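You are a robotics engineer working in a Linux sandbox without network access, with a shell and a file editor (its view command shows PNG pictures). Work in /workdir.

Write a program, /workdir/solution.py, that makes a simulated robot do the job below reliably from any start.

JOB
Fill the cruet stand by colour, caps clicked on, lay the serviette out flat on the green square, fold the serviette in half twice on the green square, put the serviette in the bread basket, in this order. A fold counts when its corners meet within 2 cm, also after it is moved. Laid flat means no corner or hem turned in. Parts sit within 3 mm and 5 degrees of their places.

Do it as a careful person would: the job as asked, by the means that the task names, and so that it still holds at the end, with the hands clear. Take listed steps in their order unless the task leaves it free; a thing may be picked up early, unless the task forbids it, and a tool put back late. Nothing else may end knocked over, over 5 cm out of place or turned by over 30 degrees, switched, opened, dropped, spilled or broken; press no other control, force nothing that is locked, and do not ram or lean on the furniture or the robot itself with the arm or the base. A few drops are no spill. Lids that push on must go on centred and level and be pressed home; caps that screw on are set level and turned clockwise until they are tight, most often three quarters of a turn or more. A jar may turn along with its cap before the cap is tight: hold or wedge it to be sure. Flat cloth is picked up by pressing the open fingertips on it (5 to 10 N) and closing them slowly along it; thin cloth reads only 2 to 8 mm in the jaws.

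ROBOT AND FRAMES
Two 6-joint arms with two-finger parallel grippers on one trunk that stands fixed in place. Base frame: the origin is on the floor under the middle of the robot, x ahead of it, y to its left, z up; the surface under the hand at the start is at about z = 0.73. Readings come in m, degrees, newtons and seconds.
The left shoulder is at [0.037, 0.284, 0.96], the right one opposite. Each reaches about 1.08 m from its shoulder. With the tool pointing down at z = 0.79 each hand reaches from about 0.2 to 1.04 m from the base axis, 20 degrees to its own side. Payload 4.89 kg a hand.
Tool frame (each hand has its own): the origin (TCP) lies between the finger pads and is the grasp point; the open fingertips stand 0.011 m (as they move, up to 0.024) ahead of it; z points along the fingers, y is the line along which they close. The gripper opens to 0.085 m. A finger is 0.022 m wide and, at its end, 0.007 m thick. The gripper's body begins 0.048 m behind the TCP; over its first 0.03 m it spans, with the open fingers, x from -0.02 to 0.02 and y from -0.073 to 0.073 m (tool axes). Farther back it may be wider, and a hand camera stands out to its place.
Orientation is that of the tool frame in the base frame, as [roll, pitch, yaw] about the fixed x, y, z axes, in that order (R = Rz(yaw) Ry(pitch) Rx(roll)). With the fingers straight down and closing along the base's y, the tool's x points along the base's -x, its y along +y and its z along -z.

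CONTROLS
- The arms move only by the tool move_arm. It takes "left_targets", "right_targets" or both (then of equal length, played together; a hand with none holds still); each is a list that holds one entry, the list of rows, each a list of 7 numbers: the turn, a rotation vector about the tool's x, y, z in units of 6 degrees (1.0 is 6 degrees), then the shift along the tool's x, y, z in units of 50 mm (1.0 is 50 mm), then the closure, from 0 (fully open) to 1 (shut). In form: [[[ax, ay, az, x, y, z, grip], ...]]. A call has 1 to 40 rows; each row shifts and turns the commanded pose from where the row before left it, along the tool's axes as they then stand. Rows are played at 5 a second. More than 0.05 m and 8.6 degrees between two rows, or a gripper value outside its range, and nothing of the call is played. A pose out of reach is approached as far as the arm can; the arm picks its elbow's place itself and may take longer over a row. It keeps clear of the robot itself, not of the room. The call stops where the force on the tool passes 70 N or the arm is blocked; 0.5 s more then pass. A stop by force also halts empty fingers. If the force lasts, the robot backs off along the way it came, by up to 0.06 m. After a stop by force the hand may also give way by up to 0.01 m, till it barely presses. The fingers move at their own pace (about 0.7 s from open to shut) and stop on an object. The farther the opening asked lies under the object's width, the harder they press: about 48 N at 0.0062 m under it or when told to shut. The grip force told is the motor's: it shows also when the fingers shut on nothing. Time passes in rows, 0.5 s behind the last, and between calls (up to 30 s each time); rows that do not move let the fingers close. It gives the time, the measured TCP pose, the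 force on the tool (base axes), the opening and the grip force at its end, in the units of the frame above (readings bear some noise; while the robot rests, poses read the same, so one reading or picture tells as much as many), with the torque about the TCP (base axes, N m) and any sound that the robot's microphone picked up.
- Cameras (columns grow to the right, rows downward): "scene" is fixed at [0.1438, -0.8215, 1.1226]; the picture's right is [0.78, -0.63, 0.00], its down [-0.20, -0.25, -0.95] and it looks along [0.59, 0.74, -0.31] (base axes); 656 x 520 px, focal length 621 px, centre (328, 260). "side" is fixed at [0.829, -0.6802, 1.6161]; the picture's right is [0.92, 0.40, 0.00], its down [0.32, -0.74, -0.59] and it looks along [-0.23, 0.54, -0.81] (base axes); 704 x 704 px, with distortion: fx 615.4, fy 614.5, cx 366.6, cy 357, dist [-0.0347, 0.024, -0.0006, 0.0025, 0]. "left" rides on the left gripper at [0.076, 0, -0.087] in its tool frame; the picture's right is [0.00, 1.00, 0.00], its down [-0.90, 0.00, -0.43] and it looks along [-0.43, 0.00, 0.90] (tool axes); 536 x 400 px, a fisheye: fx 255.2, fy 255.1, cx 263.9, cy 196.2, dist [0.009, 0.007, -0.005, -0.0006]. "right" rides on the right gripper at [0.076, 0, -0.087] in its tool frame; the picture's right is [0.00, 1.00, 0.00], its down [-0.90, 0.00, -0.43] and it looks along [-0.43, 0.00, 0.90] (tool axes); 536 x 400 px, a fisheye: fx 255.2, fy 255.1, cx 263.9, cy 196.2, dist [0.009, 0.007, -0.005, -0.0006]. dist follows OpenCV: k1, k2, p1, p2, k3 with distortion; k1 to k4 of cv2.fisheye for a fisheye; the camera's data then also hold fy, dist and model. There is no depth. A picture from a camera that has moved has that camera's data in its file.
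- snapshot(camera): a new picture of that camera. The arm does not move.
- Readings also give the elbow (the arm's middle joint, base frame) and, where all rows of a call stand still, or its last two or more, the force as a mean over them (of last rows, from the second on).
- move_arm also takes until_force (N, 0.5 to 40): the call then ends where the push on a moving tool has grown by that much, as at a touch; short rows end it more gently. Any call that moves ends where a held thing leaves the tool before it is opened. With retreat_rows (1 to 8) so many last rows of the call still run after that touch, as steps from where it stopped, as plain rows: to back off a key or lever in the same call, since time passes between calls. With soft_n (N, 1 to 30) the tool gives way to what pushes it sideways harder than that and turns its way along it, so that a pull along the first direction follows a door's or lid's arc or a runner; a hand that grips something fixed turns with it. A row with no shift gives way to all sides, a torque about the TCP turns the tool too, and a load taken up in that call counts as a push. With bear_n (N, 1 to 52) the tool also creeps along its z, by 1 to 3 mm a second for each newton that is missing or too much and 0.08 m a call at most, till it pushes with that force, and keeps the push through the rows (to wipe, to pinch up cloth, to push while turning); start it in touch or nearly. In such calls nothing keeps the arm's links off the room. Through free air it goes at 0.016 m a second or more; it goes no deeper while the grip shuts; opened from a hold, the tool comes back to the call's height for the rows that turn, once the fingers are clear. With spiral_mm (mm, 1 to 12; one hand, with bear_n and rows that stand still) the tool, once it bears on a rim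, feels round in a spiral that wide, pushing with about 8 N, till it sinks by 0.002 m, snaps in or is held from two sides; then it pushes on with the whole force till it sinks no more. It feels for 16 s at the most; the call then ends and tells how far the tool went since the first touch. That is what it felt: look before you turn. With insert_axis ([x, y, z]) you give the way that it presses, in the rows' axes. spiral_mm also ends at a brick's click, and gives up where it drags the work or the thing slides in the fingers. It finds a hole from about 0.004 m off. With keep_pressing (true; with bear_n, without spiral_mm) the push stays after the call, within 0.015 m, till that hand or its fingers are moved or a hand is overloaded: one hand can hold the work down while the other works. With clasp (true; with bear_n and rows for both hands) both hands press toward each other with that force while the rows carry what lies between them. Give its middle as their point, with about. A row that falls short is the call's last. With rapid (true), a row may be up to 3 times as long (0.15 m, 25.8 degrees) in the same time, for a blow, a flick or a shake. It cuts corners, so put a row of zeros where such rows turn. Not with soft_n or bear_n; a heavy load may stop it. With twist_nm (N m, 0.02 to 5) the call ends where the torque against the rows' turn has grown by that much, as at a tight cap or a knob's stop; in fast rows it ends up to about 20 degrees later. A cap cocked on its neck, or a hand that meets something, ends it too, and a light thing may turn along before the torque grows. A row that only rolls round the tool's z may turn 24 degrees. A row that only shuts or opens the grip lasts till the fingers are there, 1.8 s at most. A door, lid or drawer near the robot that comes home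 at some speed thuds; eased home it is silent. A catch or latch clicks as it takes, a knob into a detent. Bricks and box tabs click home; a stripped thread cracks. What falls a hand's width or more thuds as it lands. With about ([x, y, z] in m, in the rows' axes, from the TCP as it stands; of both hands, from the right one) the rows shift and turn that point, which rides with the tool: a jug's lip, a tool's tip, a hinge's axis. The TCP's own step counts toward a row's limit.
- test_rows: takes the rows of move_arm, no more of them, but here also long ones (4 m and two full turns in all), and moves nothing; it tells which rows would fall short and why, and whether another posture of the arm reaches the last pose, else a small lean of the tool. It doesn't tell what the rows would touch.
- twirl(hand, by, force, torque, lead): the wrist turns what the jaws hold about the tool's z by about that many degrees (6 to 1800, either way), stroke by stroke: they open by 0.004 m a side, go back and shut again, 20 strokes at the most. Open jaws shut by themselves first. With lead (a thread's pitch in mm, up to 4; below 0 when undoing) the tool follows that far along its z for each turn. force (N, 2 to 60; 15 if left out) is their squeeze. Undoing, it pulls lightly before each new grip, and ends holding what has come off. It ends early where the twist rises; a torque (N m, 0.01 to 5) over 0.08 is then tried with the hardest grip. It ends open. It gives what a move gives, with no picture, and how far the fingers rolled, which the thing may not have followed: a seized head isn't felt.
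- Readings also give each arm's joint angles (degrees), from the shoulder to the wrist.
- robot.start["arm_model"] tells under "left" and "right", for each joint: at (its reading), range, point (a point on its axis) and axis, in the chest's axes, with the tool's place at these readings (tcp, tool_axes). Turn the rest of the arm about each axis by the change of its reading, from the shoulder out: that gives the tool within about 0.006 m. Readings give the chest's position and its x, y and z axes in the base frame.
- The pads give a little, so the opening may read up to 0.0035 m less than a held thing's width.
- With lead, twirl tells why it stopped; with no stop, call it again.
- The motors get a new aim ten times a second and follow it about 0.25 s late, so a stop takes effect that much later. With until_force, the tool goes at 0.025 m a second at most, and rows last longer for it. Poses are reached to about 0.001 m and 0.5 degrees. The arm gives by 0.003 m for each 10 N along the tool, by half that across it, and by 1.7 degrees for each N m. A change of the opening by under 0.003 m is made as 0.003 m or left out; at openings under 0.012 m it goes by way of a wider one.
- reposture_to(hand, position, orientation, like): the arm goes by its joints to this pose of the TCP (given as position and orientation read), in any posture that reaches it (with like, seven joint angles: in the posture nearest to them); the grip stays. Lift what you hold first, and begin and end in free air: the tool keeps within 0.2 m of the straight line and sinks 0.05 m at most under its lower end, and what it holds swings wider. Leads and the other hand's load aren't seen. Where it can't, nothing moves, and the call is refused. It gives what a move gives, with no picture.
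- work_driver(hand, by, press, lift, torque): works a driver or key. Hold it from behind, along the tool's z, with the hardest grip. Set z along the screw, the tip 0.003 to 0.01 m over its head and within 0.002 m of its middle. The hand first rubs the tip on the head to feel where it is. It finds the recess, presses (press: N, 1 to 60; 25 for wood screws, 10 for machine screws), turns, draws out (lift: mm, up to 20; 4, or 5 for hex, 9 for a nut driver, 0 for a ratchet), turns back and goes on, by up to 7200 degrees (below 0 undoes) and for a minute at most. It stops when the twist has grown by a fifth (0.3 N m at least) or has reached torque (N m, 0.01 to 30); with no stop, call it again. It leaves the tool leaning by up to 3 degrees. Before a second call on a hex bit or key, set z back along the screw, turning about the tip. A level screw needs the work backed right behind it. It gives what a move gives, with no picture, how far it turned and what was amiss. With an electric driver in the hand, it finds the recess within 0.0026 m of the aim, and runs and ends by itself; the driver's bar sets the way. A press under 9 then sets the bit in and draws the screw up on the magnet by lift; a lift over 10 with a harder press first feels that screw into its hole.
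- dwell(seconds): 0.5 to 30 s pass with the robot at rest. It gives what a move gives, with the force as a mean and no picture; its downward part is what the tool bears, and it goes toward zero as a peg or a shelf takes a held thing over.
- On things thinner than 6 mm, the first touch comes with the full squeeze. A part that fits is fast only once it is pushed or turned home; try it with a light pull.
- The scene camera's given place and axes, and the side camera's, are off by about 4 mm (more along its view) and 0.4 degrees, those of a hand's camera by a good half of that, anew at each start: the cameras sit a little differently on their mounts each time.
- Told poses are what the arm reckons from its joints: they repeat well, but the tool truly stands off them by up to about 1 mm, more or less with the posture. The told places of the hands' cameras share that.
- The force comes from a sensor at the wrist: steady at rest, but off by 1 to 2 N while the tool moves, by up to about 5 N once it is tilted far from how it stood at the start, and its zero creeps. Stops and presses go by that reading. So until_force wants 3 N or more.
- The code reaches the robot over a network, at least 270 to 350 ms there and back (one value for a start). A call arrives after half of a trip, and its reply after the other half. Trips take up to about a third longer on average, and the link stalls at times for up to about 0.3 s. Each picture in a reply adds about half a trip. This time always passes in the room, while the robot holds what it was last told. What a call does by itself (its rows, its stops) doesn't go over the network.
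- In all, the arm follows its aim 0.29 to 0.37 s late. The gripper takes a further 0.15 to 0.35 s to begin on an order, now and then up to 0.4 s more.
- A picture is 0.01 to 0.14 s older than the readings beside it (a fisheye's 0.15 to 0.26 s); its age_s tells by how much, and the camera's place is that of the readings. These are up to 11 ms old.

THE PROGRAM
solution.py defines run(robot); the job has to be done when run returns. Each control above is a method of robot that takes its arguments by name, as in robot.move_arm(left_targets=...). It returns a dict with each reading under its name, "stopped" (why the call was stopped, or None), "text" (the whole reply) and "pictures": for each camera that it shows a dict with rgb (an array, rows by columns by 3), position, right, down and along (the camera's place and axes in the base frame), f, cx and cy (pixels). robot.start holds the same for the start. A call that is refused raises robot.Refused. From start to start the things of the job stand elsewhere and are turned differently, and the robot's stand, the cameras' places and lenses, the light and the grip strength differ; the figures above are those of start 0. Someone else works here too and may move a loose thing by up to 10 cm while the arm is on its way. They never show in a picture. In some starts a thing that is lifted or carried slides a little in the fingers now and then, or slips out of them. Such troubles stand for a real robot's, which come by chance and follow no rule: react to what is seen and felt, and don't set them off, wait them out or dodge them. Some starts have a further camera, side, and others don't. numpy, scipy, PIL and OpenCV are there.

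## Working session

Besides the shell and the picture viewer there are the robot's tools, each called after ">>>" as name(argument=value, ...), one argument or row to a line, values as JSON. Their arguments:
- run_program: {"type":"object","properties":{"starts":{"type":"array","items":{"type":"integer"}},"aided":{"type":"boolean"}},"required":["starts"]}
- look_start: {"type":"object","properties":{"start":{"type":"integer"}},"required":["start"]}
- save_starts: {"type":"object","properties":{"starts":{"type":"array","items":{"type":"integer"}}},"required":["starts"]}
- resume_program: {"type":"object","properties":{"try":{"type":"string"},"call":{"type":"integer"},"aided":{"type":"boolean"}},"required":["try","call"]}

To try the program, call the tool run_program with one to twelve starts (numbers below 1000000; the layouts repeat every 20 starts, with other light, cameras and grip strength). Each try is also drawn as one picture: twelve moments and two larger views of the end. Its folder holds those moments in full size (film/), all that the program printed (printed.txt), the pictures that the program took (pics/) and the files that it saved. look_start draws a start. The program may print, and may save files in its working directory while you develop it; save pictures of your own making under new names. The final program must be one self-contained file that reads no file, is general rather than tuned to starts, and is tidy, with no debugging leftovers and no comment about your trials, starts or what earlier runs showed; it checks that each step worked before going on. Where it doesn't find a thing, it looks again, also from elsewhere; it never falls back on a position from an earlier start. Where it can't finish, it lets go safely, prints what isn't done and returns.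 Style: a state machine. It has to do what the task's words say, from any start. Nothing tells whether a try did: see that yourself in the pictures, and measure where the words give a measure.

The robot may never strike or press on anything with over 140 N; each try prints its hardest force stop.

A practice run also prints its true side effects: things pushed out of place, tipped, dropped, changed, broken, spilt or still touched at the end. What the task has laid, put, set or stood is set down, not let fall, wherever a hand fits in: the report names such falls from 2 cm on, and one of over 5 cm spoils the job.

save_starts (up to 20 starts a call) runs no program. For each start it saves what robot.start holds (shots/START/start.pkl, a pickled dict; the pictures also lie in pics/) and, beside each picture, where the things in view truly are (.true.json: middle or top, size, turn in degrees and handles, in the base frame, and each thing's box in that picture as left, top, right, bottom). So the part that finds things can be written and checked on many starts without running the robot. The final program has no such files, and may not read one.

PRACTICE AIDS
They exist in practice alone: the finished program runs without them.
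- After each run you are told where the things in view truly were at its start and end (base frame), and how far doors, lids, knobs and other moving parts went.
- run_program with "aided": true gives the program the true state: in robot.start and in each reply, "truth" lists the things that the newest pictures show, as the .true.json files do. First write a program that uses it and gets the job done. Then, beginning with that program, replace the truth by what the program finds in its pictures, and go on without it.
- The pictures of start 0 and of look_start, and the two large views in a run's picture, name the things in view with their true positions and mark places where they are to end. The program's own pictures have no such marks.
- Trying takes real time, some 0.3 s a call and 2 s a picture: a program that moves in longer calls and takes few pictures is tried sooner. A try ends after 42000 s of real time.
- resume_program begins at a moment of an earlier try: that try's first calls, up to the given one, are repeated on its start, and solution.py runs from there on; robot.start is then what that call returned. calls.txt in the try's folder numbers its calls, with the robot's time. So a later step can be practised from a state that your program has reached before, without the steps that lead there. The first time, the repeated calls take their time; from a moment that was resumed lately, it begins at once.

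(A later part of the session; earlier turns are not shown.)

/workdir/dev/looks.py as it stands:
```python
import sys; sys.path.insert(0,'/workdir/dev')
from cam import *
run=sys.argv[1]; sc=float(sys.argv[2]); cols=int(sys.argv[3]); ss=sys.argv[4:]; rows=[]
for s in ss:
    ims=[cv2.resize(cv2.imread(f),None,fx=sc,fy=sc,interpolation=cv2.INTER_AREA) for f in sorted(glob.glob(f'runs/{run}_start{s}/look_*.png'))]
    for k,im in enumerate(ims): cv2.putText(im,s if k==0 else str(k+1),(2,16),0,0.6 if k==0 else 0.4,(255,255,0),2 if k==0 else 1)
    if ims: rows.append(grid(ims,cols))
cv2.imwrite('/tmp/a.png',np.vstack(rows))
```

>>> run_program(
  starts=[180,181,182,183,184,185,186,187,189,192,194,196],
  aided=true,
)

```text
start 180: the program ran to its end; ended at 442 s after 207 calls; force stops 0; side effects: none; picture: runs/045_start180/film.png
truly, at the start (base frame, m): cruet stand middle [0.687, -0.315, 0.742], turned -85.0 degrees; oil cruet middle [0.572, -0.446, 0.78], turned 171.0 degrees; vinegar cruet middle [0.581, -0.212, 0.78], turned -50.0 degrees; salt cruet middle [0.6, -0.296, 0.757], turned -78.0 degrees; pepper cruet middle [0.602, -0.362, 0.757], turned -83.0 degrees; oil cap middle [0.52, -0.246, 0.739], turned -112.0 degrees; vinegar cap middle [0.54, -0.332, 0.739], turned -131.0 degrees; salt cap middle [0.514, -0.39, 0.739], turned 83.0 degrees; pepper cap middle [0.551, -0.1, 0.739], turned 47.0 degrees; serviette middle [0.697, 0.045, 0.748], its own corners [[0.68, 0.114, 0.731], [0.627, 0.055, 0.731], [0.745, -0.075, 0.731], [0.783, 0.071, 0.731]], 28% lying open; green square top [0.7, 0.35, 0.73], turned -90.0 degrees; basket top [0.853, -0.32, 0.734], turned -90.0 degrees; bread basket middle [0.853, -0.32, 0.75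], turned -90.0 degrees
truly, at the end (base frame, m): cruet stand middle [0.687, -0.315, 0.742], turned -85.0 degrees; oil cruet middle [0.572, -0.446, 0.78], turned 171.0 degrees; vinegar cruet middle [0.581, -0.212, 0.78], turned -50.0 degrees; salt cruet middle [0.6, -0.296, 0.757], turned -78.0 degrees; pepper cruet middle [0.602, -0.362, 0.757], turned -83.0 degrees; oil cap middle [0.52, -0.246, 0.739], turned -112.0 degrees; vinegar cap middle [0.54, -0.332, 0.739], turned -131.0 degrees; salt cap middle [0.514, -0.39, 0.739], turned 83.0 degrees; pepper cap middle [0.551, -0.1, 0.739], turned 47.0 degrees; serviette middle [0.853, -0.302, 0.741], its own corners [[0.829, -0.389, 0.735], [0.824, -0.39, 0.735], [0.813, -0.397, 0.736], [0.813, -0.396, 0.737]], 25% lying open; green square top [0.7, 0.35, 0.73], turned -90.0 degrees; basket top [0.853, -0.32, 0.734], turned -90.0 degrees
ok layers 4 spread 18 ttttLpqeFueFcB 442 3132

start 181: the program ran to its end; ended at 696 s after 304 calls; force stops 0; side effects: none; picture: runs/045_start181/film.png
truly, at the start (base frame, m): cruet stand middle [0.68, -0.388, 0.742], turned -97.0 degrees; oil cruet middle [0.595, -0.475, 0.78], turned -90.0 degrees; vinegar cruet middle [0.588, -0.243, 0.78], turned -90.0 degrees; salt cruet middle [0.552, -0.298, 0.757], turned -91.0 degrees; pepper cruet middle [0.595, -0.4, 0.757], turned -90.0 degrees; oil cap middle [0.534, -0.352, 0.739], turned 7.0 degrees; vinegar cap middle [0.521, -0.443, 0.739], turned 92.0 degrees; salt cap middle [0.537, -0.5, 0.739], turned 41.0 degrees; pepper cap middle [0.514, -0.108, 0.739], turned -87.0 degrees; serviette middle [0.671, -0.053, 0.746], its own corners [[0.674, 0.008, 0.73], [0.61, -0.048, 0.731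], [0.665, -0.182, 0.731], [0.75, -0.067, 0.731]], 31% lying open; green square top [0.7, 0.3, 0.73], turned -90.0 degrees; basket top [0.853, -0.37, 0.734], turned -90.0 degrees; bread basket middle [0.853, -0.37, 0.75], turned -90.0 degrees
truly, at the end (base frame, m): cruet stand middle [0.68, -0.388, 0.742], turned -97.0 degrees; oil cruet middle [0.595, -0.475, 0.78], turned -90.0 degrees; vinegar cruet middle [0.588, -0.243, 0.78], turned -90.0 degrees; salt cruet middle [0.552, -0.298, 0.757], turned -91.0 degrees; pepper cruet middle [0.595, -0.4, 0.757], turned -90.0 degrees; oil cap middle [0.534, -0.352, 0.739], turned 7.0 degrees; vinegar cap middle [0.521, -0.443, 0.739], turned 92.0 degrees; salt cap middle [0.537, -0.5, 0.739], turned 41.0 degrees; pepper cap middle [0.514, -0.108, 0.739], turned -87.0 degrees; serviette middle [0.851, -0.366, 0.737], its own corners [[0.8, -0.451, 0.741], [0.804, -0.453, 0.741], [0.803, -0.453, 0.735], [0.798, -0.449, 0.741]], 26% lying open; green square top [0.7, 0.3, 0.73], turned -90.0 degrees; basket top [0.853, -0.37, 0.734], turned -90.0 degrees; bread basket middle [0.853, -0.37, 0.75], turned -90.0 degrees; folded t-shirt middle [1.1, -0.38, 0.74], turned 89.0 degrees; folded t-shirt middle [1.11, -0.376, 0.761], turned 91.0 degrees; fondue leaflet middle [0.909, -0.285, 0.503], turned -90.0 degrees
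TIME layers 4 spread 9 ttttLtL!ttttLLpqqeFueFcB 696 4947

start 182: the program ran to its end; ended at 473 s after 207 calls; force stops 0; side effects: none; picture: runs/045_start182/film.png
truly, at the start (base frame, m): cruet stand middle [0.695, -0.538, 0.742], turned -92.0 degrees; oil cruet middle [0.563, -0.619, 0.78], turned 42.0 degrees; vinegar cruet middle [0.61, -0.413, 0.78], turned -91.0 degrees; salt cruet middle [0.603, -0.482, 0.757], turned -111.0 degrees; pepper cruet middle [0.555, -0.543, 0.757], turned 14.0 degrees; oil cap middle [0.612, -0.537, 0.739], turned -120.0 degrees; vinegar cap middle [0.542, -0.388, 0.739], turned -100.0 degrees; salt cap middle [0.499, -0.615, 0.739], turned -14.0 degrees; pepper cap middle [0.516, -0.312, 0.739], turned 167.0 degrees; serviette middle [0.698, -0.195, 0.746], its own corners [[0.699, -0.14, 0.733], [0.633, -0.184, 0.731], [0.689, -0.316, 0.731], [0.784, -0.161, 0.731]], 32% lying open; green square top [0.7, 0.15, 0.73], turned -90.0 degrees; basket top [0.853, -0.52, 0.734], turned -90.0 degrees; bread basket middle [0.853, -0.52, 0.75], turned -90.0 degrees
truly, at the end (base frame, m): cruet stand middle [0.695, -0.538, 0.742], turned -92.0 degrees; oil cruet middle [0.563, -0.619, 0.78], turned 42.0 degrees; vinegar cruet middle [0.61, -0.413, 0.78], turned -91.0 degrees; salt cruet middle [0.603, -0.482, 0.757], turned -111.0 degrees; pepper cruet middle [0.555, -0.543, 0.757], turned 14.0 degrees; oil cap middle [0.612, -0.537, 0.739], turned -120.0 degrees; vinegar cap middle [0.542, -0.388, 0.739], turned -100.0 degrees; salt cap middle [0.499, -0.615, 0.739], turned -14.0 degrees; pepper cap middle [0.516, -0.312, 0.739], turned 167.0 degrees; serviette middle [0.862, -0.514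, 0.738], its own corners [[0.81, -0.6, 0.735], [0.808, -0.598, 0.737], [0.819, -0.603, 0.735], [0.827, -0.603, 0.74]], 26% lying open; green square top [0.7, 0.15, 0.73], turned -90.0 degrees; basket top [0.853, -0.52, 0.734], turned -90.0 degrees
ok layers 4 spread 20 tLoqpqeFuebeFcB 473 3310

start 183: the program ran to its end; ended at 361 s after 169 calls; force stops 0; side effects: none; picture: runs/045_start183/film.png
truly, at the start (base frame, m): cruet stand middle [0.596, -0.388, 0.742], turned -87.0 degrees; oil cruet middle [0.492, -0.487, 0.78], turned -100.0 degrees; vinegar cruet middle [0.462, -0.246, 0.78], turned -96.0 degrees; salt cruet middle [0.508, -0.314, 0.757], turned -64.0 degrees; pepper cruet middle [0.472, -0.406, 0.757], turned 138.0 degrees; oil cap middle [0.451, -0.324, 0.739], turned -31.0 degrees; vinegar cap middle [0.397, -0.378, 0.739], turned 156.0 degrees; salt cap middle [0.422, -0.468, 0.739], turned 154.0 degrees; pepper cap middle [0.456, -0.158, 0.739], turned -132.0 degrees; serviette middle [0.564, -0.033, 0.746], its own corners [[0.553, 0.028, 0.731], [0.49, -0.031, 0.731], [0.534, -0.181, 0.731], [0.688, -0.049, 0.731]], 37% lying open; green square top [0.6, 0.3, 0.73], turned -90.0 degrees; basket top [0.753, -0.37, 0.734], turned -90.0 degrees; bread basket middle [0.753, -0.37, 0.75], turned -90.0 degrees
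truly, at the end (base frame, m): cruet stand middle [0.596, -0.388, 0.742], turned -87.0 degrees; oil cruet middle [0.492, -0.487, 0.78], turned -100.0 degrees; vinegar cruet middle [0.462, -0.246, 0.78], turned -96.0 degrees; salt cruet middle [0.508, -0.314, 0.757], turned -64.0 degrees; pepper cruet middle [0.472, -0.406, 0.757], turned 138.0 degrees; oil cap middle [0.451, -0.324, 0.739], turned -31.0 degrees; vinegar cap middle [0.397, -0.378, 0.739], turned 156.0 degrees; salt cap middle [0.422, -0.468, 0.739], turned 154.0 degrees; pepper cap middle [0.456, -0.158, 0.739], turned -132.0 degrees; serviette middle [0.74, -0.366, 0.737], its own corners [[0.686, -0.447, 0.737], [0.688, -0.452, 0.737], [0.685, -0.448, 0.739], [0.685, -0.446, 0.735]], 26% lying open; green square top [0.6, 0.3, 0.73], turned -90.0 degrees; basket top [0.753, -0.37, 0.734], turned -90.0 degrees; bread basket middle [0.753, -0.37, 0.75], turned -90.0 degrees
ok layers 4 spread 7 tLqeFueFcB 360 2675

start 184: the program ran to its end; ended at 568 s after 258 calls; force stops 0; side effects: none; picture: runs/045_start184/film.png
truly, at the start (base frame, m): cruet stand middle [0.59, -0.396, 0.742], turned 84.0 degrees; oil cruet middle [0.478, -0.477, 0.78], turned -74.0 degrees; vinegar cruet middle [0.465, -0.205, 0.78], turned -88.0 degrees; salt cruet middle [0.505, -0.348, 0.757], turned -90.0 degrees; pepper cruet middle [0.461, -0.405, 0.757], turned -81.0 degrees; oil cap middle [0.492, -0.282, 0.739], turned -63.0 degrees; vinegar cap middle [0.416, -0.305, 0.739], turned 122.0 degrees; salt cap middle [0.414, -0.464, 0.739], turned -101.0 degrees; pepper cap middle [0.448, -0.147, 0.739], turned 120.0 degrees; serviette middle [0.513, -0.049, 0.746], its own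 corners [[0.515, 0.013, 0.73], [0.445, -0.024, 0.731], [0.518, -0.181, 0.731], [0.615, -0.102, 0.731]], 30% lying open; green square top [0.6, 0.3, 0.73], turned -90.0 degrees; basket top [0.753, -0.37, 0.734], turned -90.0 degrees; bread basket middle [0.753, -0.37, 0.75], turned -90.0 degrees
truly, at the end (base frame, m): cruet stand middle [0.59, -0.396, 0.742], turned 84.0 degrees; oil cruet middle [0.478, -0.477, 0.78], turned -74.0 degrees; vinegar cruet middle [0.465, -0.205, 0.78], turned -88.0 degrees; salt cruet middle [0.505, -0.348, 0.757], turned -90.0 degrees; pepper cruet middle [0.461, -0.405, 0.757], turned -81.0 degrees; oil cap middle [0.492, -0.282, 0.739], turned -63.0 degrees; vinegar cap middle [0.416, -0.305, 0.739], turned 122.0 degrees; salt cap middle [0.414, -0.464, 0.739], turned -101.0 degrees; pepper cap middle [0.448, -0.147, 0.739], turned 120.0 degrees; serviette middle [0.762, -0.359, 0.738], its own corners [[0.707, -0.444, 0.736], [0.71, -0.438, 0.737], [0.705, -0.44, 0.735], [0.726, -0.45, 0.739]], 26% lying open; green square top [0.6, 0.3, 0.73], turned -90.0 degrees; basket top [0.753, -0.37, 0.734], turned -90.0 degrees; bread basket middle [0.753, -0.37, 0.75], turned -90.0 degrees
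ok layers 4 spread 24 ttttLtpopqqeFueFcB 568 4017

start 185: the program ran to its end; ended at 346 s after 157 calls; force stops 0; side effects: none; picture: runs/045_start185/film.png
truly, at the start (base frame, m): cruet stand middle [0.704, -0.418, 0.742], turned 90.0 degrees; oil cruet middle [0.601, -0.533, 0.78], turned -145.0 degrees; vinegar cruet middle [0.518, -0.257, 0.78], turned -96.0 degrees; salt cruet middle [0.612, -0.398, 0.757], turned -97.0 degrees; pepper cruet middle [0.622, -0.463, 0.757], turned -69.0 degrees; oil cap middle [0.493, -0.369, 0.739], turned -6.0 degrees; vinegar cap middle [0.553, -0.431, 0.739], turned 85.0 degrees; salt cap middle [0.511, -0.543, 0.739], turned 179.0 degrees; pepper cap middle [0.567, -0.322, 0.739], turned 170.0 degrees; serviette middle [0.655, -0.082, 0.746], its own corners [[0.639, -0.023, 0.731], [0.591, -0.089, 0.731], [0.684, -0.202, 0.731], [0.78, -0.088, 0.731]], 31% lying open; green square top [0.7, 0.25, 0.73], turned -90.0 degrees; basket top [0.853, -0.42, 0.734], turned -90.0 degrees; bread basket middle [0.853, -0.42, 0.75], turned -90.0 degrees
truly, at the end (base frame, m): cruet stand middle [0.704, -0.418, 0.742], turned 90.0 degrees; oil cruet middle [0.601, -0.533, 0.78], turned -145.0 degrees; vinegar cruet middle [0.518, -0.257, 0.78], turned -96.0 degrees; salt cruet middle [0.612, -0.398, 0.757], turned -97.0 degrees; pepper cruet middle [0.622, -0.463, 0.757], turned -69.0 degrees; oil cap middle [0.493, -0.369, 0.739], turned -6.0 degrees; vinegar cap middle [0.553, -0.431, 0.739], turned 85.0 degrees; salt cap middle [0.511, -0.543, 0.739], turned 179.0 degrees; pepper cap middle [0.567, -0.322, 0.739], turned 170.0 degrees; serviette middle [0.845, -0.407, 0.741], its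 own corners [[0.809, -0.498, 0.736], [0.802, -0.481, 0.736], [0.806, -0.495, 0.736], [0.811, -0.497, 0.735]], 24% lying open; green square top [0.7, 0.25, 0.73], turned -90.0 degrees; basket top [0.853, -0.42, 0.734], turned -90.0 degrees
ok layers 4 spread 18 tLqeFueFcB 346 2593

start 186: the program ran to its end; ended at 343 s after 172 calls; force stops 0; side effects: none; picture: runs/045_start186/film.png
truly, at the start (base frame, m): cruet stand middle [0.595, -0.428, 0.742], turned -93.0 degrees; oil cruet middle [0.502, -0.518, 0.78], turned 84.0 degrees; vinegar cruet middle [0.5, -0.297, 0.78], turned -91.0 degrees; salt cruet middle [0.506, -0.378, 0.757], turned 110.0 degrees; pepper cruet middle [0.482, -0.454, 0.757], turned -108.0 degrees; oil cap middle [0.45, -0.362, 0.739], turned -65.0 degrees; vinegar cap middle [0.4, -0.486, 0.739], turned 48.0 degrees; salt cap middle [0.392, -0.54, 0.739], turned -14.0 degrees; pepper cap middle [0.446, -0.202, 0.739], turned 38.0 degrees; serviette middle [0.571, -0.112, 0.746], its own corners [[0.562, -0.04, 0.73], [0.495, -0.11, 0.731], [0.567, -0.246, 0.731], [0.692, -0.115, 0.731]], 34% lying open; green square top [0.6, 0.25, 0.73], turned -90.0 degrees; basket top [0.753, -0.428, 0.734], turned -91.0 degrees; bread basket middle [0.753, -0.428, 0.75], turned -91.0 degrees
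truly, at the end (base frame, m): cruet stand middle [0.595, -0.428, 0.742], turned -93.0 degrees; oil cruet middle [0.502, -0.518, 0.78], turned 84.0 degrees; vinegar cruet middle [0.5, -0.297, 0.78], turned -91.0 degrees; salt cruet middle [0.506, -0.378, 0.757], turned 110.0 degrees; pepper cruet middle [0.482, -0.454, 0.757], turned -108.0 degrees; oil cap middle [0.45, -0.362, 0.739], turned -65.0 degrees; vinegar cap middle [0.4, -0.486, 0.739], turned 48.0 degrees; salt cap middle [0.392, -0.54, 0.739], turned -14.0 degrees; pepper cap middle [0.446, -0.202, 0.739], turned 38.0 degrees; serviette middle [0.741, -0.416, 0.74], its own corners [[0.695, -0.506, 0.736], [0.701, -0.504, 0.737], [0.695, -0.502, 0.74], [0.695, -0.506, 0.735]], 25% lying open; green square top [0.6, 0.25, 0.73], turned -90.0 degrees; basket top [0.753, -0.428, 0.734], turned -91.0 degrees; bread basket middle [0.753, -0.428, 0.75], turned -91.0 degrees
ok layers 4 spread 7 tLeFueFcB 343 2530

start 187: the program ran to its end; ended at 441 s after 194 calls; force stops 0; side effects: none; picture: runs/045_start187/film.png
truly, at the start (base frame, m): cruet stand middle [0.699, -0.435, 0.742], turned -90.0 degrees; oil cruet middle [0.58, -0.533, 0.78], turned -82.0 degrees; vinegar cruet middle [0.6, -0.296, 0.78], turned -90.0 degrees; salt cruet middle [0.596, -0.36, 0.757], turned 22.0 degrees; pepper cruet middle [0.549, -0.432, 0.757], turned -109.0 degrees; oil cap middle [0.514, -0.29, 0.739], turned -108.0 degrees; vinegar cap middle [0.532, -0.374, 0.739], turned -35.0 degrees; salt cap middle [0.502, -0.526, 0.739], turned 5.0 degrees; pepper cap middle [0.532, -0.212, 0.739], turned -137.0 degrees; serviette middle [0.677, -0.117, 0.745], its own corners [[0.668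, -0.062, 0.73], [0.601, -0.103, 0.731], [0.68, -0.248, 0.731], [0.766, -0.118, 0.731]], 33% lying open; green square top [0.7, 0.25, 0.73], turned -90.0 degrees; basket top [0.853, -0.42, 0.734], turned -90.0 degrees
truly, at the end (base frame, m): cruet stand middle [0.699, -0.435, 0.742], turned -90.0 degrees; oil cruet middle [0.58, -0.533, 0.78], turned -82.0 degrees; vinegar cruet middle [0.6, -0.296, 0.78], turned -90.0 degrees; salt cruet middle [0.596, -0.36, 0.757], turned 22.0 degrees; pepper cruet middle [0.549, -0.432, 0.757], turned -109.0 degrees; oil cap middle [0.514, -0.29, 0.739], turned -108.0 degrees; vinegar cap middle [0.532, -0.374, 0.739], turned -35.0 degrees; salt cap middle [0.502, -0.526, 0.739], turned 5.0 degrees; pepper cap middle [0.532, -0.212, 0.739], turned -137.0 degrees; serviette middle [0.863, -0.413, 0.737], its own corners [[0.808, -0.498, 0.735], [0.81, -0.495, 0.739], [0.81, -0.493, 0.743], [0.806, -0.495, 0.735]], 26% lying open; green square top [0.7, 0.25, 0.73], turned -90.0 degrees; basket top [0.853, -0.42, 0.734], turned -90.0 degrees
ok layers 4 spread 10 tLooLqeFueFcB 441 3284

start 189: the program ran to its end; ended at 391 s after 177 calls; force stops 0; side effects: none; picture: runs/045_start189/film.png
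truly, at the start (base frame, m): cruet stand middle [0.641, -0.484, 0.742], turned -86.0 degrees; oil cruet middle [0.525, -0.561, 0.78], turned 3.0 degrees; vinegar cruet middle [0.475, -0.366, 0.78], turned -98.0 degrees; salt cruet middle [0.538, -0.411, 0.757], turned -69.0 degrees; pepper cruet middle [0.519, -0.501, 0.757], turned 1.0 degrees; oil cap middle [0.471, -0.434, 0.739], turned 88.0 degrees; vinegar cap middle [0.454, -0.482, 0.739], turned 148.0 degrees; salt cap middle [0.443, -0.551, 0.739], turned 54.0 degrees; pepper cap middle [0.503, -0.189, 0.739], turned 16.0 degrees; serviette middle [0.629, -0.142, 0.746], its own corners [[0.628, -0.069, 0.731], [0.547, -0.125, 0.731], [0.613, -0.278, 0.731], [0.719, -0.163, 0.731]], 35% lying open; green square top [0.65, 0.2, 0.73], turned -90.0 degrees; basket top [0.803, -0.47, 0.734], turned -90.0 degrees
truly, at the end (base frame, m): cruet stand middle [0.641, -0.484, 0.742], turned -86.0 degrees; oil cruet middle [0.525, -0.561, 0.78], turned 3.0 degrees; vinegar cruet middle [0.475, -0.366, 0.78], turned -98.0 degrees; salt cruet middle [0.538, -0.411, 0.757], turned -69.0 degrees; pepper cruet middle [0.519, -0.501, 0.757], turned 1.0 degrees; oil cap middle [0.471, -0.434, 0.739], turned 88.0 degrees; vinegar cap middle [0.454, -0.482, 0.739], turned 148.0 degrees; salt cap middle [0.443, -0.551, 0.739], turned 54.0 degrees; pepper cap middle [0.503, -0.189, 0.739], turned 16.0 degrees; serviette middle [0.805, -0.459, 0.742], its own corners [[0.777, -0.554, 0.737], [0.785, -0.552, 0.737], [0.772, -0.551, 0.739], [0.768, -0.547, 0.74]], 25% lying open; green square top [0.65, 0.2, 0.73], turned -90.0 degrees; basket top [0.803, -0.47, 0.734], turned -90.0 degrees
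ok layers 4 spread 18 ttttpqeFueFcB 391 2840

start 192: the program ran to its end; ended at 448 s after 194 calls; force stops 0; side effects: none; picture: runs/045_start192/film.png
truly, at the start (base frame, m): cruet stand middle [0.698, -0.404, 0.742], turned -91.0 degrees; oil cruet middle [0.611, -0.53, 0.78], turned -73.0 degrees; vinegar cruet middle [0.556, -0.257, 0.78], turned -108.0 degrees; salt cruet middle [0.607, -0.38, 0.757], turned -18.0 degrees; pepper cruet middle [0.576, -0.465, 0.757], turned -86.0 degrees; oil cap middle [0.531, -0.342, 0.739], turned -106.0 degrees; vinegar cap middle [0.509, -0.39, 0.739], turned 174.0 degrees; salt cap middle [0.517, -0.501, 0.739], turned 99.0 degrees; pepper cap middle [0.474, -0.28, 0.739], turned 61.0 degrees; serviette middle [0.613, -0.109, 0.746], its own corners [[0.624, -0.046, 0.731], [0.549, -0.091, 0.731], [0.608, -0.241, 0.731], [0.721, -0.068, 0.731]], 37% lying open; green square top [0.7, 0.25, 0.73], turned -90.0 degrees; basket top [0.853, -0.42, 0.734], turned -90.0 degrees
truly, at the end (base frame, m): cruet stand middle [0.698, -0.404, 0.742], turned -91.0 degrees; oil cruet middle [0.611, -0.53, 0.78], turned -73.0 degrees; vinegar cruet middle [0.556, -0.257, 0.78], turned -108.0 degrees; salt cruet middle [0.607, -0.38, 0.757], turned -18.0 degrees; pepper cruet middle [0.576, -0.465, 0.757], turned -86.0 degrees; oil cap middle [0.531, -0.342, 0.739], turned -106.0 degrees; vinegar cap middle [0.509, -0.39, 0.739], turned 174.0 degrees; salt cap middle [0.517, -0.501, 0.739], turned 99.0 degrees; pepper cap middle [0.474, -0.28, 0.739], turned 61.0 degrees; serviette middle [0.861, -0.421, 0.737], its own corners [[0.804, -0.503, 0.736], [0.806, -0.506, 0.737], [0.801, -0.5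, 0.737], [0.803, -0.501, 0.735]], 26% lying open; green square top [0.7, 0.25, 0.73], turned -90.0 degrees; basket top [0.853, -0.42, 0.734], turned -90.0 degrees
ok layers 4 spread 8 ttLpqqeFueFcB 448 3191

start 194: the program ran to its end; ended at 474 s after 220 calls; force stops 0; side effects: none; picture: runs/045_start194/film.png
truly, at the start (base frame, m): cruet stand middle [0.653, -0.423, 0.742], turned -90.0 degrees; oil cruet middle [0.521, -0.503, 0.78], turned -91.0 degrees; vinegar cruet middle [0.487, -0.199, 0.78], turned -60.0 degrees; salt cruet middle [0.528, -0.316, 0.757], turned -115.0 degrees; pepper cruet middle [0.576, -0.468, 0.757], turned -79.0 degrees; oil cap middle [0.516, -0.38, 0.739], turned 155.0 degrees; vinegar cap middle [0.58, -0.386, 0.739], turned -94.0 degrees; salt cap middle [0.459, -0.564, 0.739], turned 161.0 degrees; pepper cap middle [0.464, -0.33, 0.739], turned -164.0 degrees; serviette middle [0.581, -0.086, 0.747], its own corners [[0.581, -0.032, 0.731], [0.512, -0.067, 0.732], [0.584, -0.213, 0.731], [0.647, -0.037, 0.732]], 30% lying open; green square top [0.65, 0.25, 0.73], turned -90.0 degrees; basket top [0.803, -0.42, 0.734], turned -90.0 degrees; bread basket middle [0.803, -0.42, 0.75], turned -90.0 degrees
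truly, at the end (base frame, m): cruet stand middle [0.653, -0.423, 0.742], turned -90.0 degrees; oil cruet middle [0.521, -0.503, 0.78], turned -91.0 degrees; vinegar cruet middle [0.487, -0.199, 0.78], turned -60.0 degrees; salt cruet middle [0.528, -0.316, 0.757], turned -115.0 degrees; pepper cruet middle [0.576, -0.468, 0.757], turned -79.0 degrees; oil cap middle [0.516, -0.38, 0.739], turned 155.0 degrees; vinegar cap middle [0.58, -0.386, 0.739], turned -94.0 degrees; salt cap middle [0.459, -0.564, 0.739], turned 161.0 degrees; pepper cap middle [0.464, -0.33, 0.739], turned -164.0 degrees; serviette middle [0.792, -0.403, 0.742], its own corners [[0.75, -0.491, 0.736], [0.748, -0.489, 0.737], [0.757, -0.497, 0.738], [0.765, -0.494, 0.74]], 25% lying open; green square top [0.65, 0.25, 0.73], turned -90.0 degrees; basket top [0.803, -0.42, 0.734], turned -90.0 degrees
ok layers 4 spread 18 tttLopoqeFueFcB 474 3290

start 196: the program ran to its end; ended at 669 s after 334 calls; force stops 0; side effects: none; picture: runs/045_start196/film.png
truly, at the start (base frame, m): cruet stand middle [0.57, -0.478, 0.742], turned -90.0 degrees; oil cruet middle [0.493, -0.563, 0.78], turned -84.0 degrees; vinegar cruet middle [0.469, -0.367, 0.78], turned -82.0 degrees; salt cruet middle [0.483, -0.443, 0.757], turned -125.0 degrees; pepper cruet middle [0.495, -0.5, 0.757], turned -90.0 degrees; oil cap middle [0.417, -0.423, 0.739], turned 116.0 degrees; vinegar cap middle [0.424, -0.519, 0.739], turned 0.0 degrees; salt cap middle [0.41, -0.621, 0.739], turned -110.0 degrees; pepper cap middle [0.419, -0.293, 0.739], turned -129.0 degrees; serviette middle [0.564, -0.155, 0.746], its own corners [[0.568, -0.09, 0.731], [0.493, -0.134, 0.731], [0.558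, -0.286, 0.731], [0.648, -0.158, 0.731]], 31% lying open; green square top [0.6, 0.2, 0.73], turned -90.0 degrees; basket top [0.738, -0.437, 0.734], turned -96.0 degrees; bread basket middle [0.738, -0.437, 0.75], turned -96.0 degrees
truly, at the end (base frame, m): cruet stand middle [0.57, -0.478, 0.742], turned -90.0 degrees; oil cruet middle [0.493, -0.563, 0.78], turned -84.0 degrees; vinegar cruet middle [0.469, -0.367, 0.78], turned -82.0 degrees; salt cruet middle [0.483, -0.443, 0.757], turned -125.0 degrees; pepper cruet middle [0.495, -0.5, 0.757], turned -90.0 degrees; oil cap middle [0.417, -0.423, 0.739], turned 116.0 degrees; vinegar cap middle [0.424, -0.519, 0.739], turned 0.0 degrees; salt cap middle [0.41, -0.621, 0.739], turned -110.0 degrees; pepper cap middle [0.419, -0.293, 0.739], turned -129.0 degrees; serviette middle [0.541, 0.188, 0.736], its own corners [[0.592, 0.333, 0.738], [0.54, 0.073, 0.735], [0.626, 0.056, 0.731], [0.601, 0.281, 0.731]], 46% lying open; green square top [0.6, 0.2, 0.73], turned -90.0 degrees; basket top [0.738, -0.437, 0.734], turned -96.0 degrees
TIME layers 0 spread 279 tLopooLooL!ooLoqeFuLL 669 5133
```

```bash
cd /workdir; python3 /tmp/folds.py 045; python3 dev/looks.py 045 0.4 10 196 187 182 194 184
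```

```text
180 10 fold1 L,R [[5, 0], [4, 2]] farmove [[0, 3], [0, 1]] f2 True f4 False box [0.148 0.298] -1 -0.003 0.004 
180 11        turn_half  f2 True f4 False box [0.298 0.148] 13 -0.003 0.003 
180 13   fold2 mean [ 6 -9] rel [[8, -7], [5, -10], [0, 2], [0, -2]] farmove [-11  -1] 14 f2 False f4 True box [0.151 0.153] -2 -0.008 0.004 
180 14        corners_to_edge 16 f2 False f4 False box [0.126 0.15 ] -4 -0.01 0.006 
180 15        into_basket 17 f2 False f4 True box [0.149 0.15 ] 19 -0.008 0.003 
181 19 fold1 L,R [[0, 0], [-1, -1]] farmove [[1, -1], [3, -2]] f2 True f4 False box [0.147 0.296] 0 -0.004 0.003 
181 20        turn_half  f2 True f4 False box [0.298 0.147] 14 -0.004 0.003 
181 22   fold2 mean [ 0 -5] rel [[0, -3], [0, -6], [0, 0], [0, 0]] farmove [ 2 -4] 8 f2 False f4 True box [0.149 0.15 ] 0 -0.002 0.003 
181 23        corners_to_edge 11 f2 False f4 False box [0.123 0.148] -5 -0.006 0.005 
182 9 fold1 L,R [[-9, 5], [3, -2]] farmove [[12, 4], [-3, 0]] f2 True f4 False box [0.147 0.297] -3 -0.004 0.004 
182 10        turn_half  f2 True f4 False box [0.299 0.146] 13 -0.004 0.007 
182 14   fold2 mean [ -6 -12] rel [[-7, -11], [-6, -14], [-1, -4], [1, 4]] farmove [12 19] 19 f2 False f4 True box [0.15 0.15] 4 -0.003 0.005 
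182 15        corners_to_edge 18 f2 False f4 False box [0.124 0.148] -5 -0.006 0.007 
182 16        into_basket 19 f2 False f4 True box [0.152 0.15 ] 15 -0.005 0.006 
183 6 fold1 L,R [[1, 3], [-7, -5]] farmove [[2, 1], [4, 0]] f2 True f4 False box [0.148 0.297] 0 -0.004 0.004 
183 7        turn_half  f2 True f4 False box [0.298 0.147] 14 -0.002 0.004 
183 9   fold2 mean [4 1] rel [[3, -1], [6, 3], [0, 1], [0, -1]] farmove [-9 -2] 7 f2 False f4 True box [0.149 0.15 ] -1 -0.002 0.002 
183 10        corners_to_edge 18 f2 False f4 False box [0.121 0.148] -6 -0.007 0.006 
183 11        into_basket 7 f2 False f4 False box [0.148 0.15 ] 12 -0.017 0.002 
184 14 fold1 L,R [[-17, 12], [8, 0]] farmove [[5, -1], [-2, -1]] f2 True f4 False box [0.147 0.297] -1 -0.008 0.006 
184 15        turn_half  f2 True f4 False box [0.297 0.146] 13 -0.005 0.007 
184 17   fold2 mean [-3 -5] rel [[-2, -9], [-5, -2], [-7, -9], [7, 9]] farmove [7 2] 23 f2 False f4 True box [0.15  0.147] 0 -0.003 0.006 
184 18        corners_to_edge 26 f2 False f4 False box [0.119 0.148] -3 -0.004 0.004 
184 19        into_basket 23 f2 False f4 True box [0.15  0.154] 14 -0.005 0.007 
185 6 fold1 L,R [[2, 2], [-3, -4]] farmove [[0, -1], [6, -1]] f2 True f4 False box [0.148 0.298] 1 -0.003 0.003 
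185 7        turn_half  f2 True f4 False box [0.3   0.148] 14 -0.002 0.002 
185 9   fold2 mean [-6 -3] rel [[-5, -4], [-8, -3], [-1, 0], [1, 0]] farmove [8 9] 11 f2 False f4 True box [0.144 0.152] 7 -0.003 0.006 
185 10        corners_to_edge 15 f2 False f4 False box [0.125 0.143] -4 -0.005 0.005 
185 11        into_basket 18 f2 False f4 True box [0.15  0.144] 20 -0.011 0.004 
186 5 fold1 L,R [[0, -1], [-10, 1]] farmove [[-2, 0], [2, 0]] f2 True f4 False box [0.147 0.296] 1 -0.006 0.003 
186 6        turn_half  f2 True f4 False box [0.299 0.147] 14 -0.002 0.007 
186 8   fold2 mean [0 4] rel [[0, 2], [-1, 6], [1, 0], [-1, 0]] farmove [-2 -1] 6 f2 False f4 True box [0.149 0.15 ] 0 -0.002 0.002 
186 9        corners_to_edge 14 f2 False f4 False box [0.125 0.148] -5 -0.006 0.006 
186 10        into_basket 7 f2 False f4 True box [0.15  0.146] 16 -0.01 0.004 
187 9 fold1 L,R [[1, 3], [1, -1]] farmove [[0, 1], [1, -2]] f2 True f4 False box [0.148 0.297] 0 -0.002 0.002 
187 10        turn_half  f2 True f4 False box [0.298 0.147] 14 -0.002 0.003 
187 12   fold2 mean [-1  2] rel [[0, 3], [-1, 2], [-1, 1], [1, -1]] farmove [-3 -2] 10 f2 False f4 True box [0.148 0.149] 0 -0.002 0.003 
187 13        corners_to_edge 15 f2 False f4 False box [0.122 0.147] -7 -0.008 0.008 
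187 14        into_basket 9 f2 False f4 True box [0.149 0.149] 12 -0.002 0.003 
189 9 fold1 L,R [[-4, 2], [4, -2]] farmove [[5, 0], [-1, 1]] f2 True f4 False box [0.147 0.296] -1 -0.004 0.005 
189 10        turn_half  f2 True f4 False box [0.297 0.147] 13 -0.003 0.007 
189 12   fold2 mean [-6 -8] rel [[-7, -7], [-4, -9], [0, -2], [0, 2]] farmove [11 19] 12 f2 False f4 True box [0.148 0.15 ] 3 -0.003 0.003 
189 13        corners_to_edge 14 f2 False f4 False box [0.121 0.146] -5 -0.006 0.006 
189 14        into_basket 17 f2 False f4 True box [0.147 0.144] 22 -0.009 0.007 
192 9 fold1 L,R [[0, 2], [-5, -6]] farmove [[2, 0], [1, 0]] f2 True f4 False box [0.148 0.296] -1 -0.005 0.003 
192 10        turn_half  f2 True f4 False box [0.298 0.148] 13 -0.002 0.003 
192 12   fold2 mean [1 0] rel [[4, 2], [-2, -3], [-1, 0], [1, 0]] farmove [-3  2] 7 f2 False f4 True box [0.149 0.149] 1 -0.003 0.003 
192 13        corners_to_edge 7 f2 False f4 False box [0.122 0.147] -6 -0.007 0.006 
192 14        into_basket 7 f2 False f4 True box [0.153 0.153] 10 -0.004 0.003 
194 11 fold1 L,R [[-6, -3], [2, -2]] farmove [[6, 1], [-2, 0]] f2 True f4 False box [0.147 0.295] -1 -0.003 0.004 
194 12        turn_half  f2 True f4 False box [0.297 0.146] 14 -0.003 0.003 
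194 14   fold2 mean [ -8 -11] rel [[-8, -10], [-8, -12], [0, -3], [0, 3]] farmove [12 21] 17 f2 False f4 True box [0.149 0.15 ] 3 -0.003 0.004 
194 15        corners_to_edge 16 f2 False f4 False box [0.123 0.147] -5 -0.006 0.006 
194 16        into_basket 17 f2 False f4 True box [0.149 0.149] 18 -0.01 0.006 
196 18 fold1 L,R [[-2, 0], [-3, -2]] farmove [[4, -1], [2, -1]] f2 True f4 False box [0.149 0.298] -1 -0.005 0.003 
196 19        turn_half  f2 False f4 False box [0.303 0.149] 14 -0.006 0.016 
```

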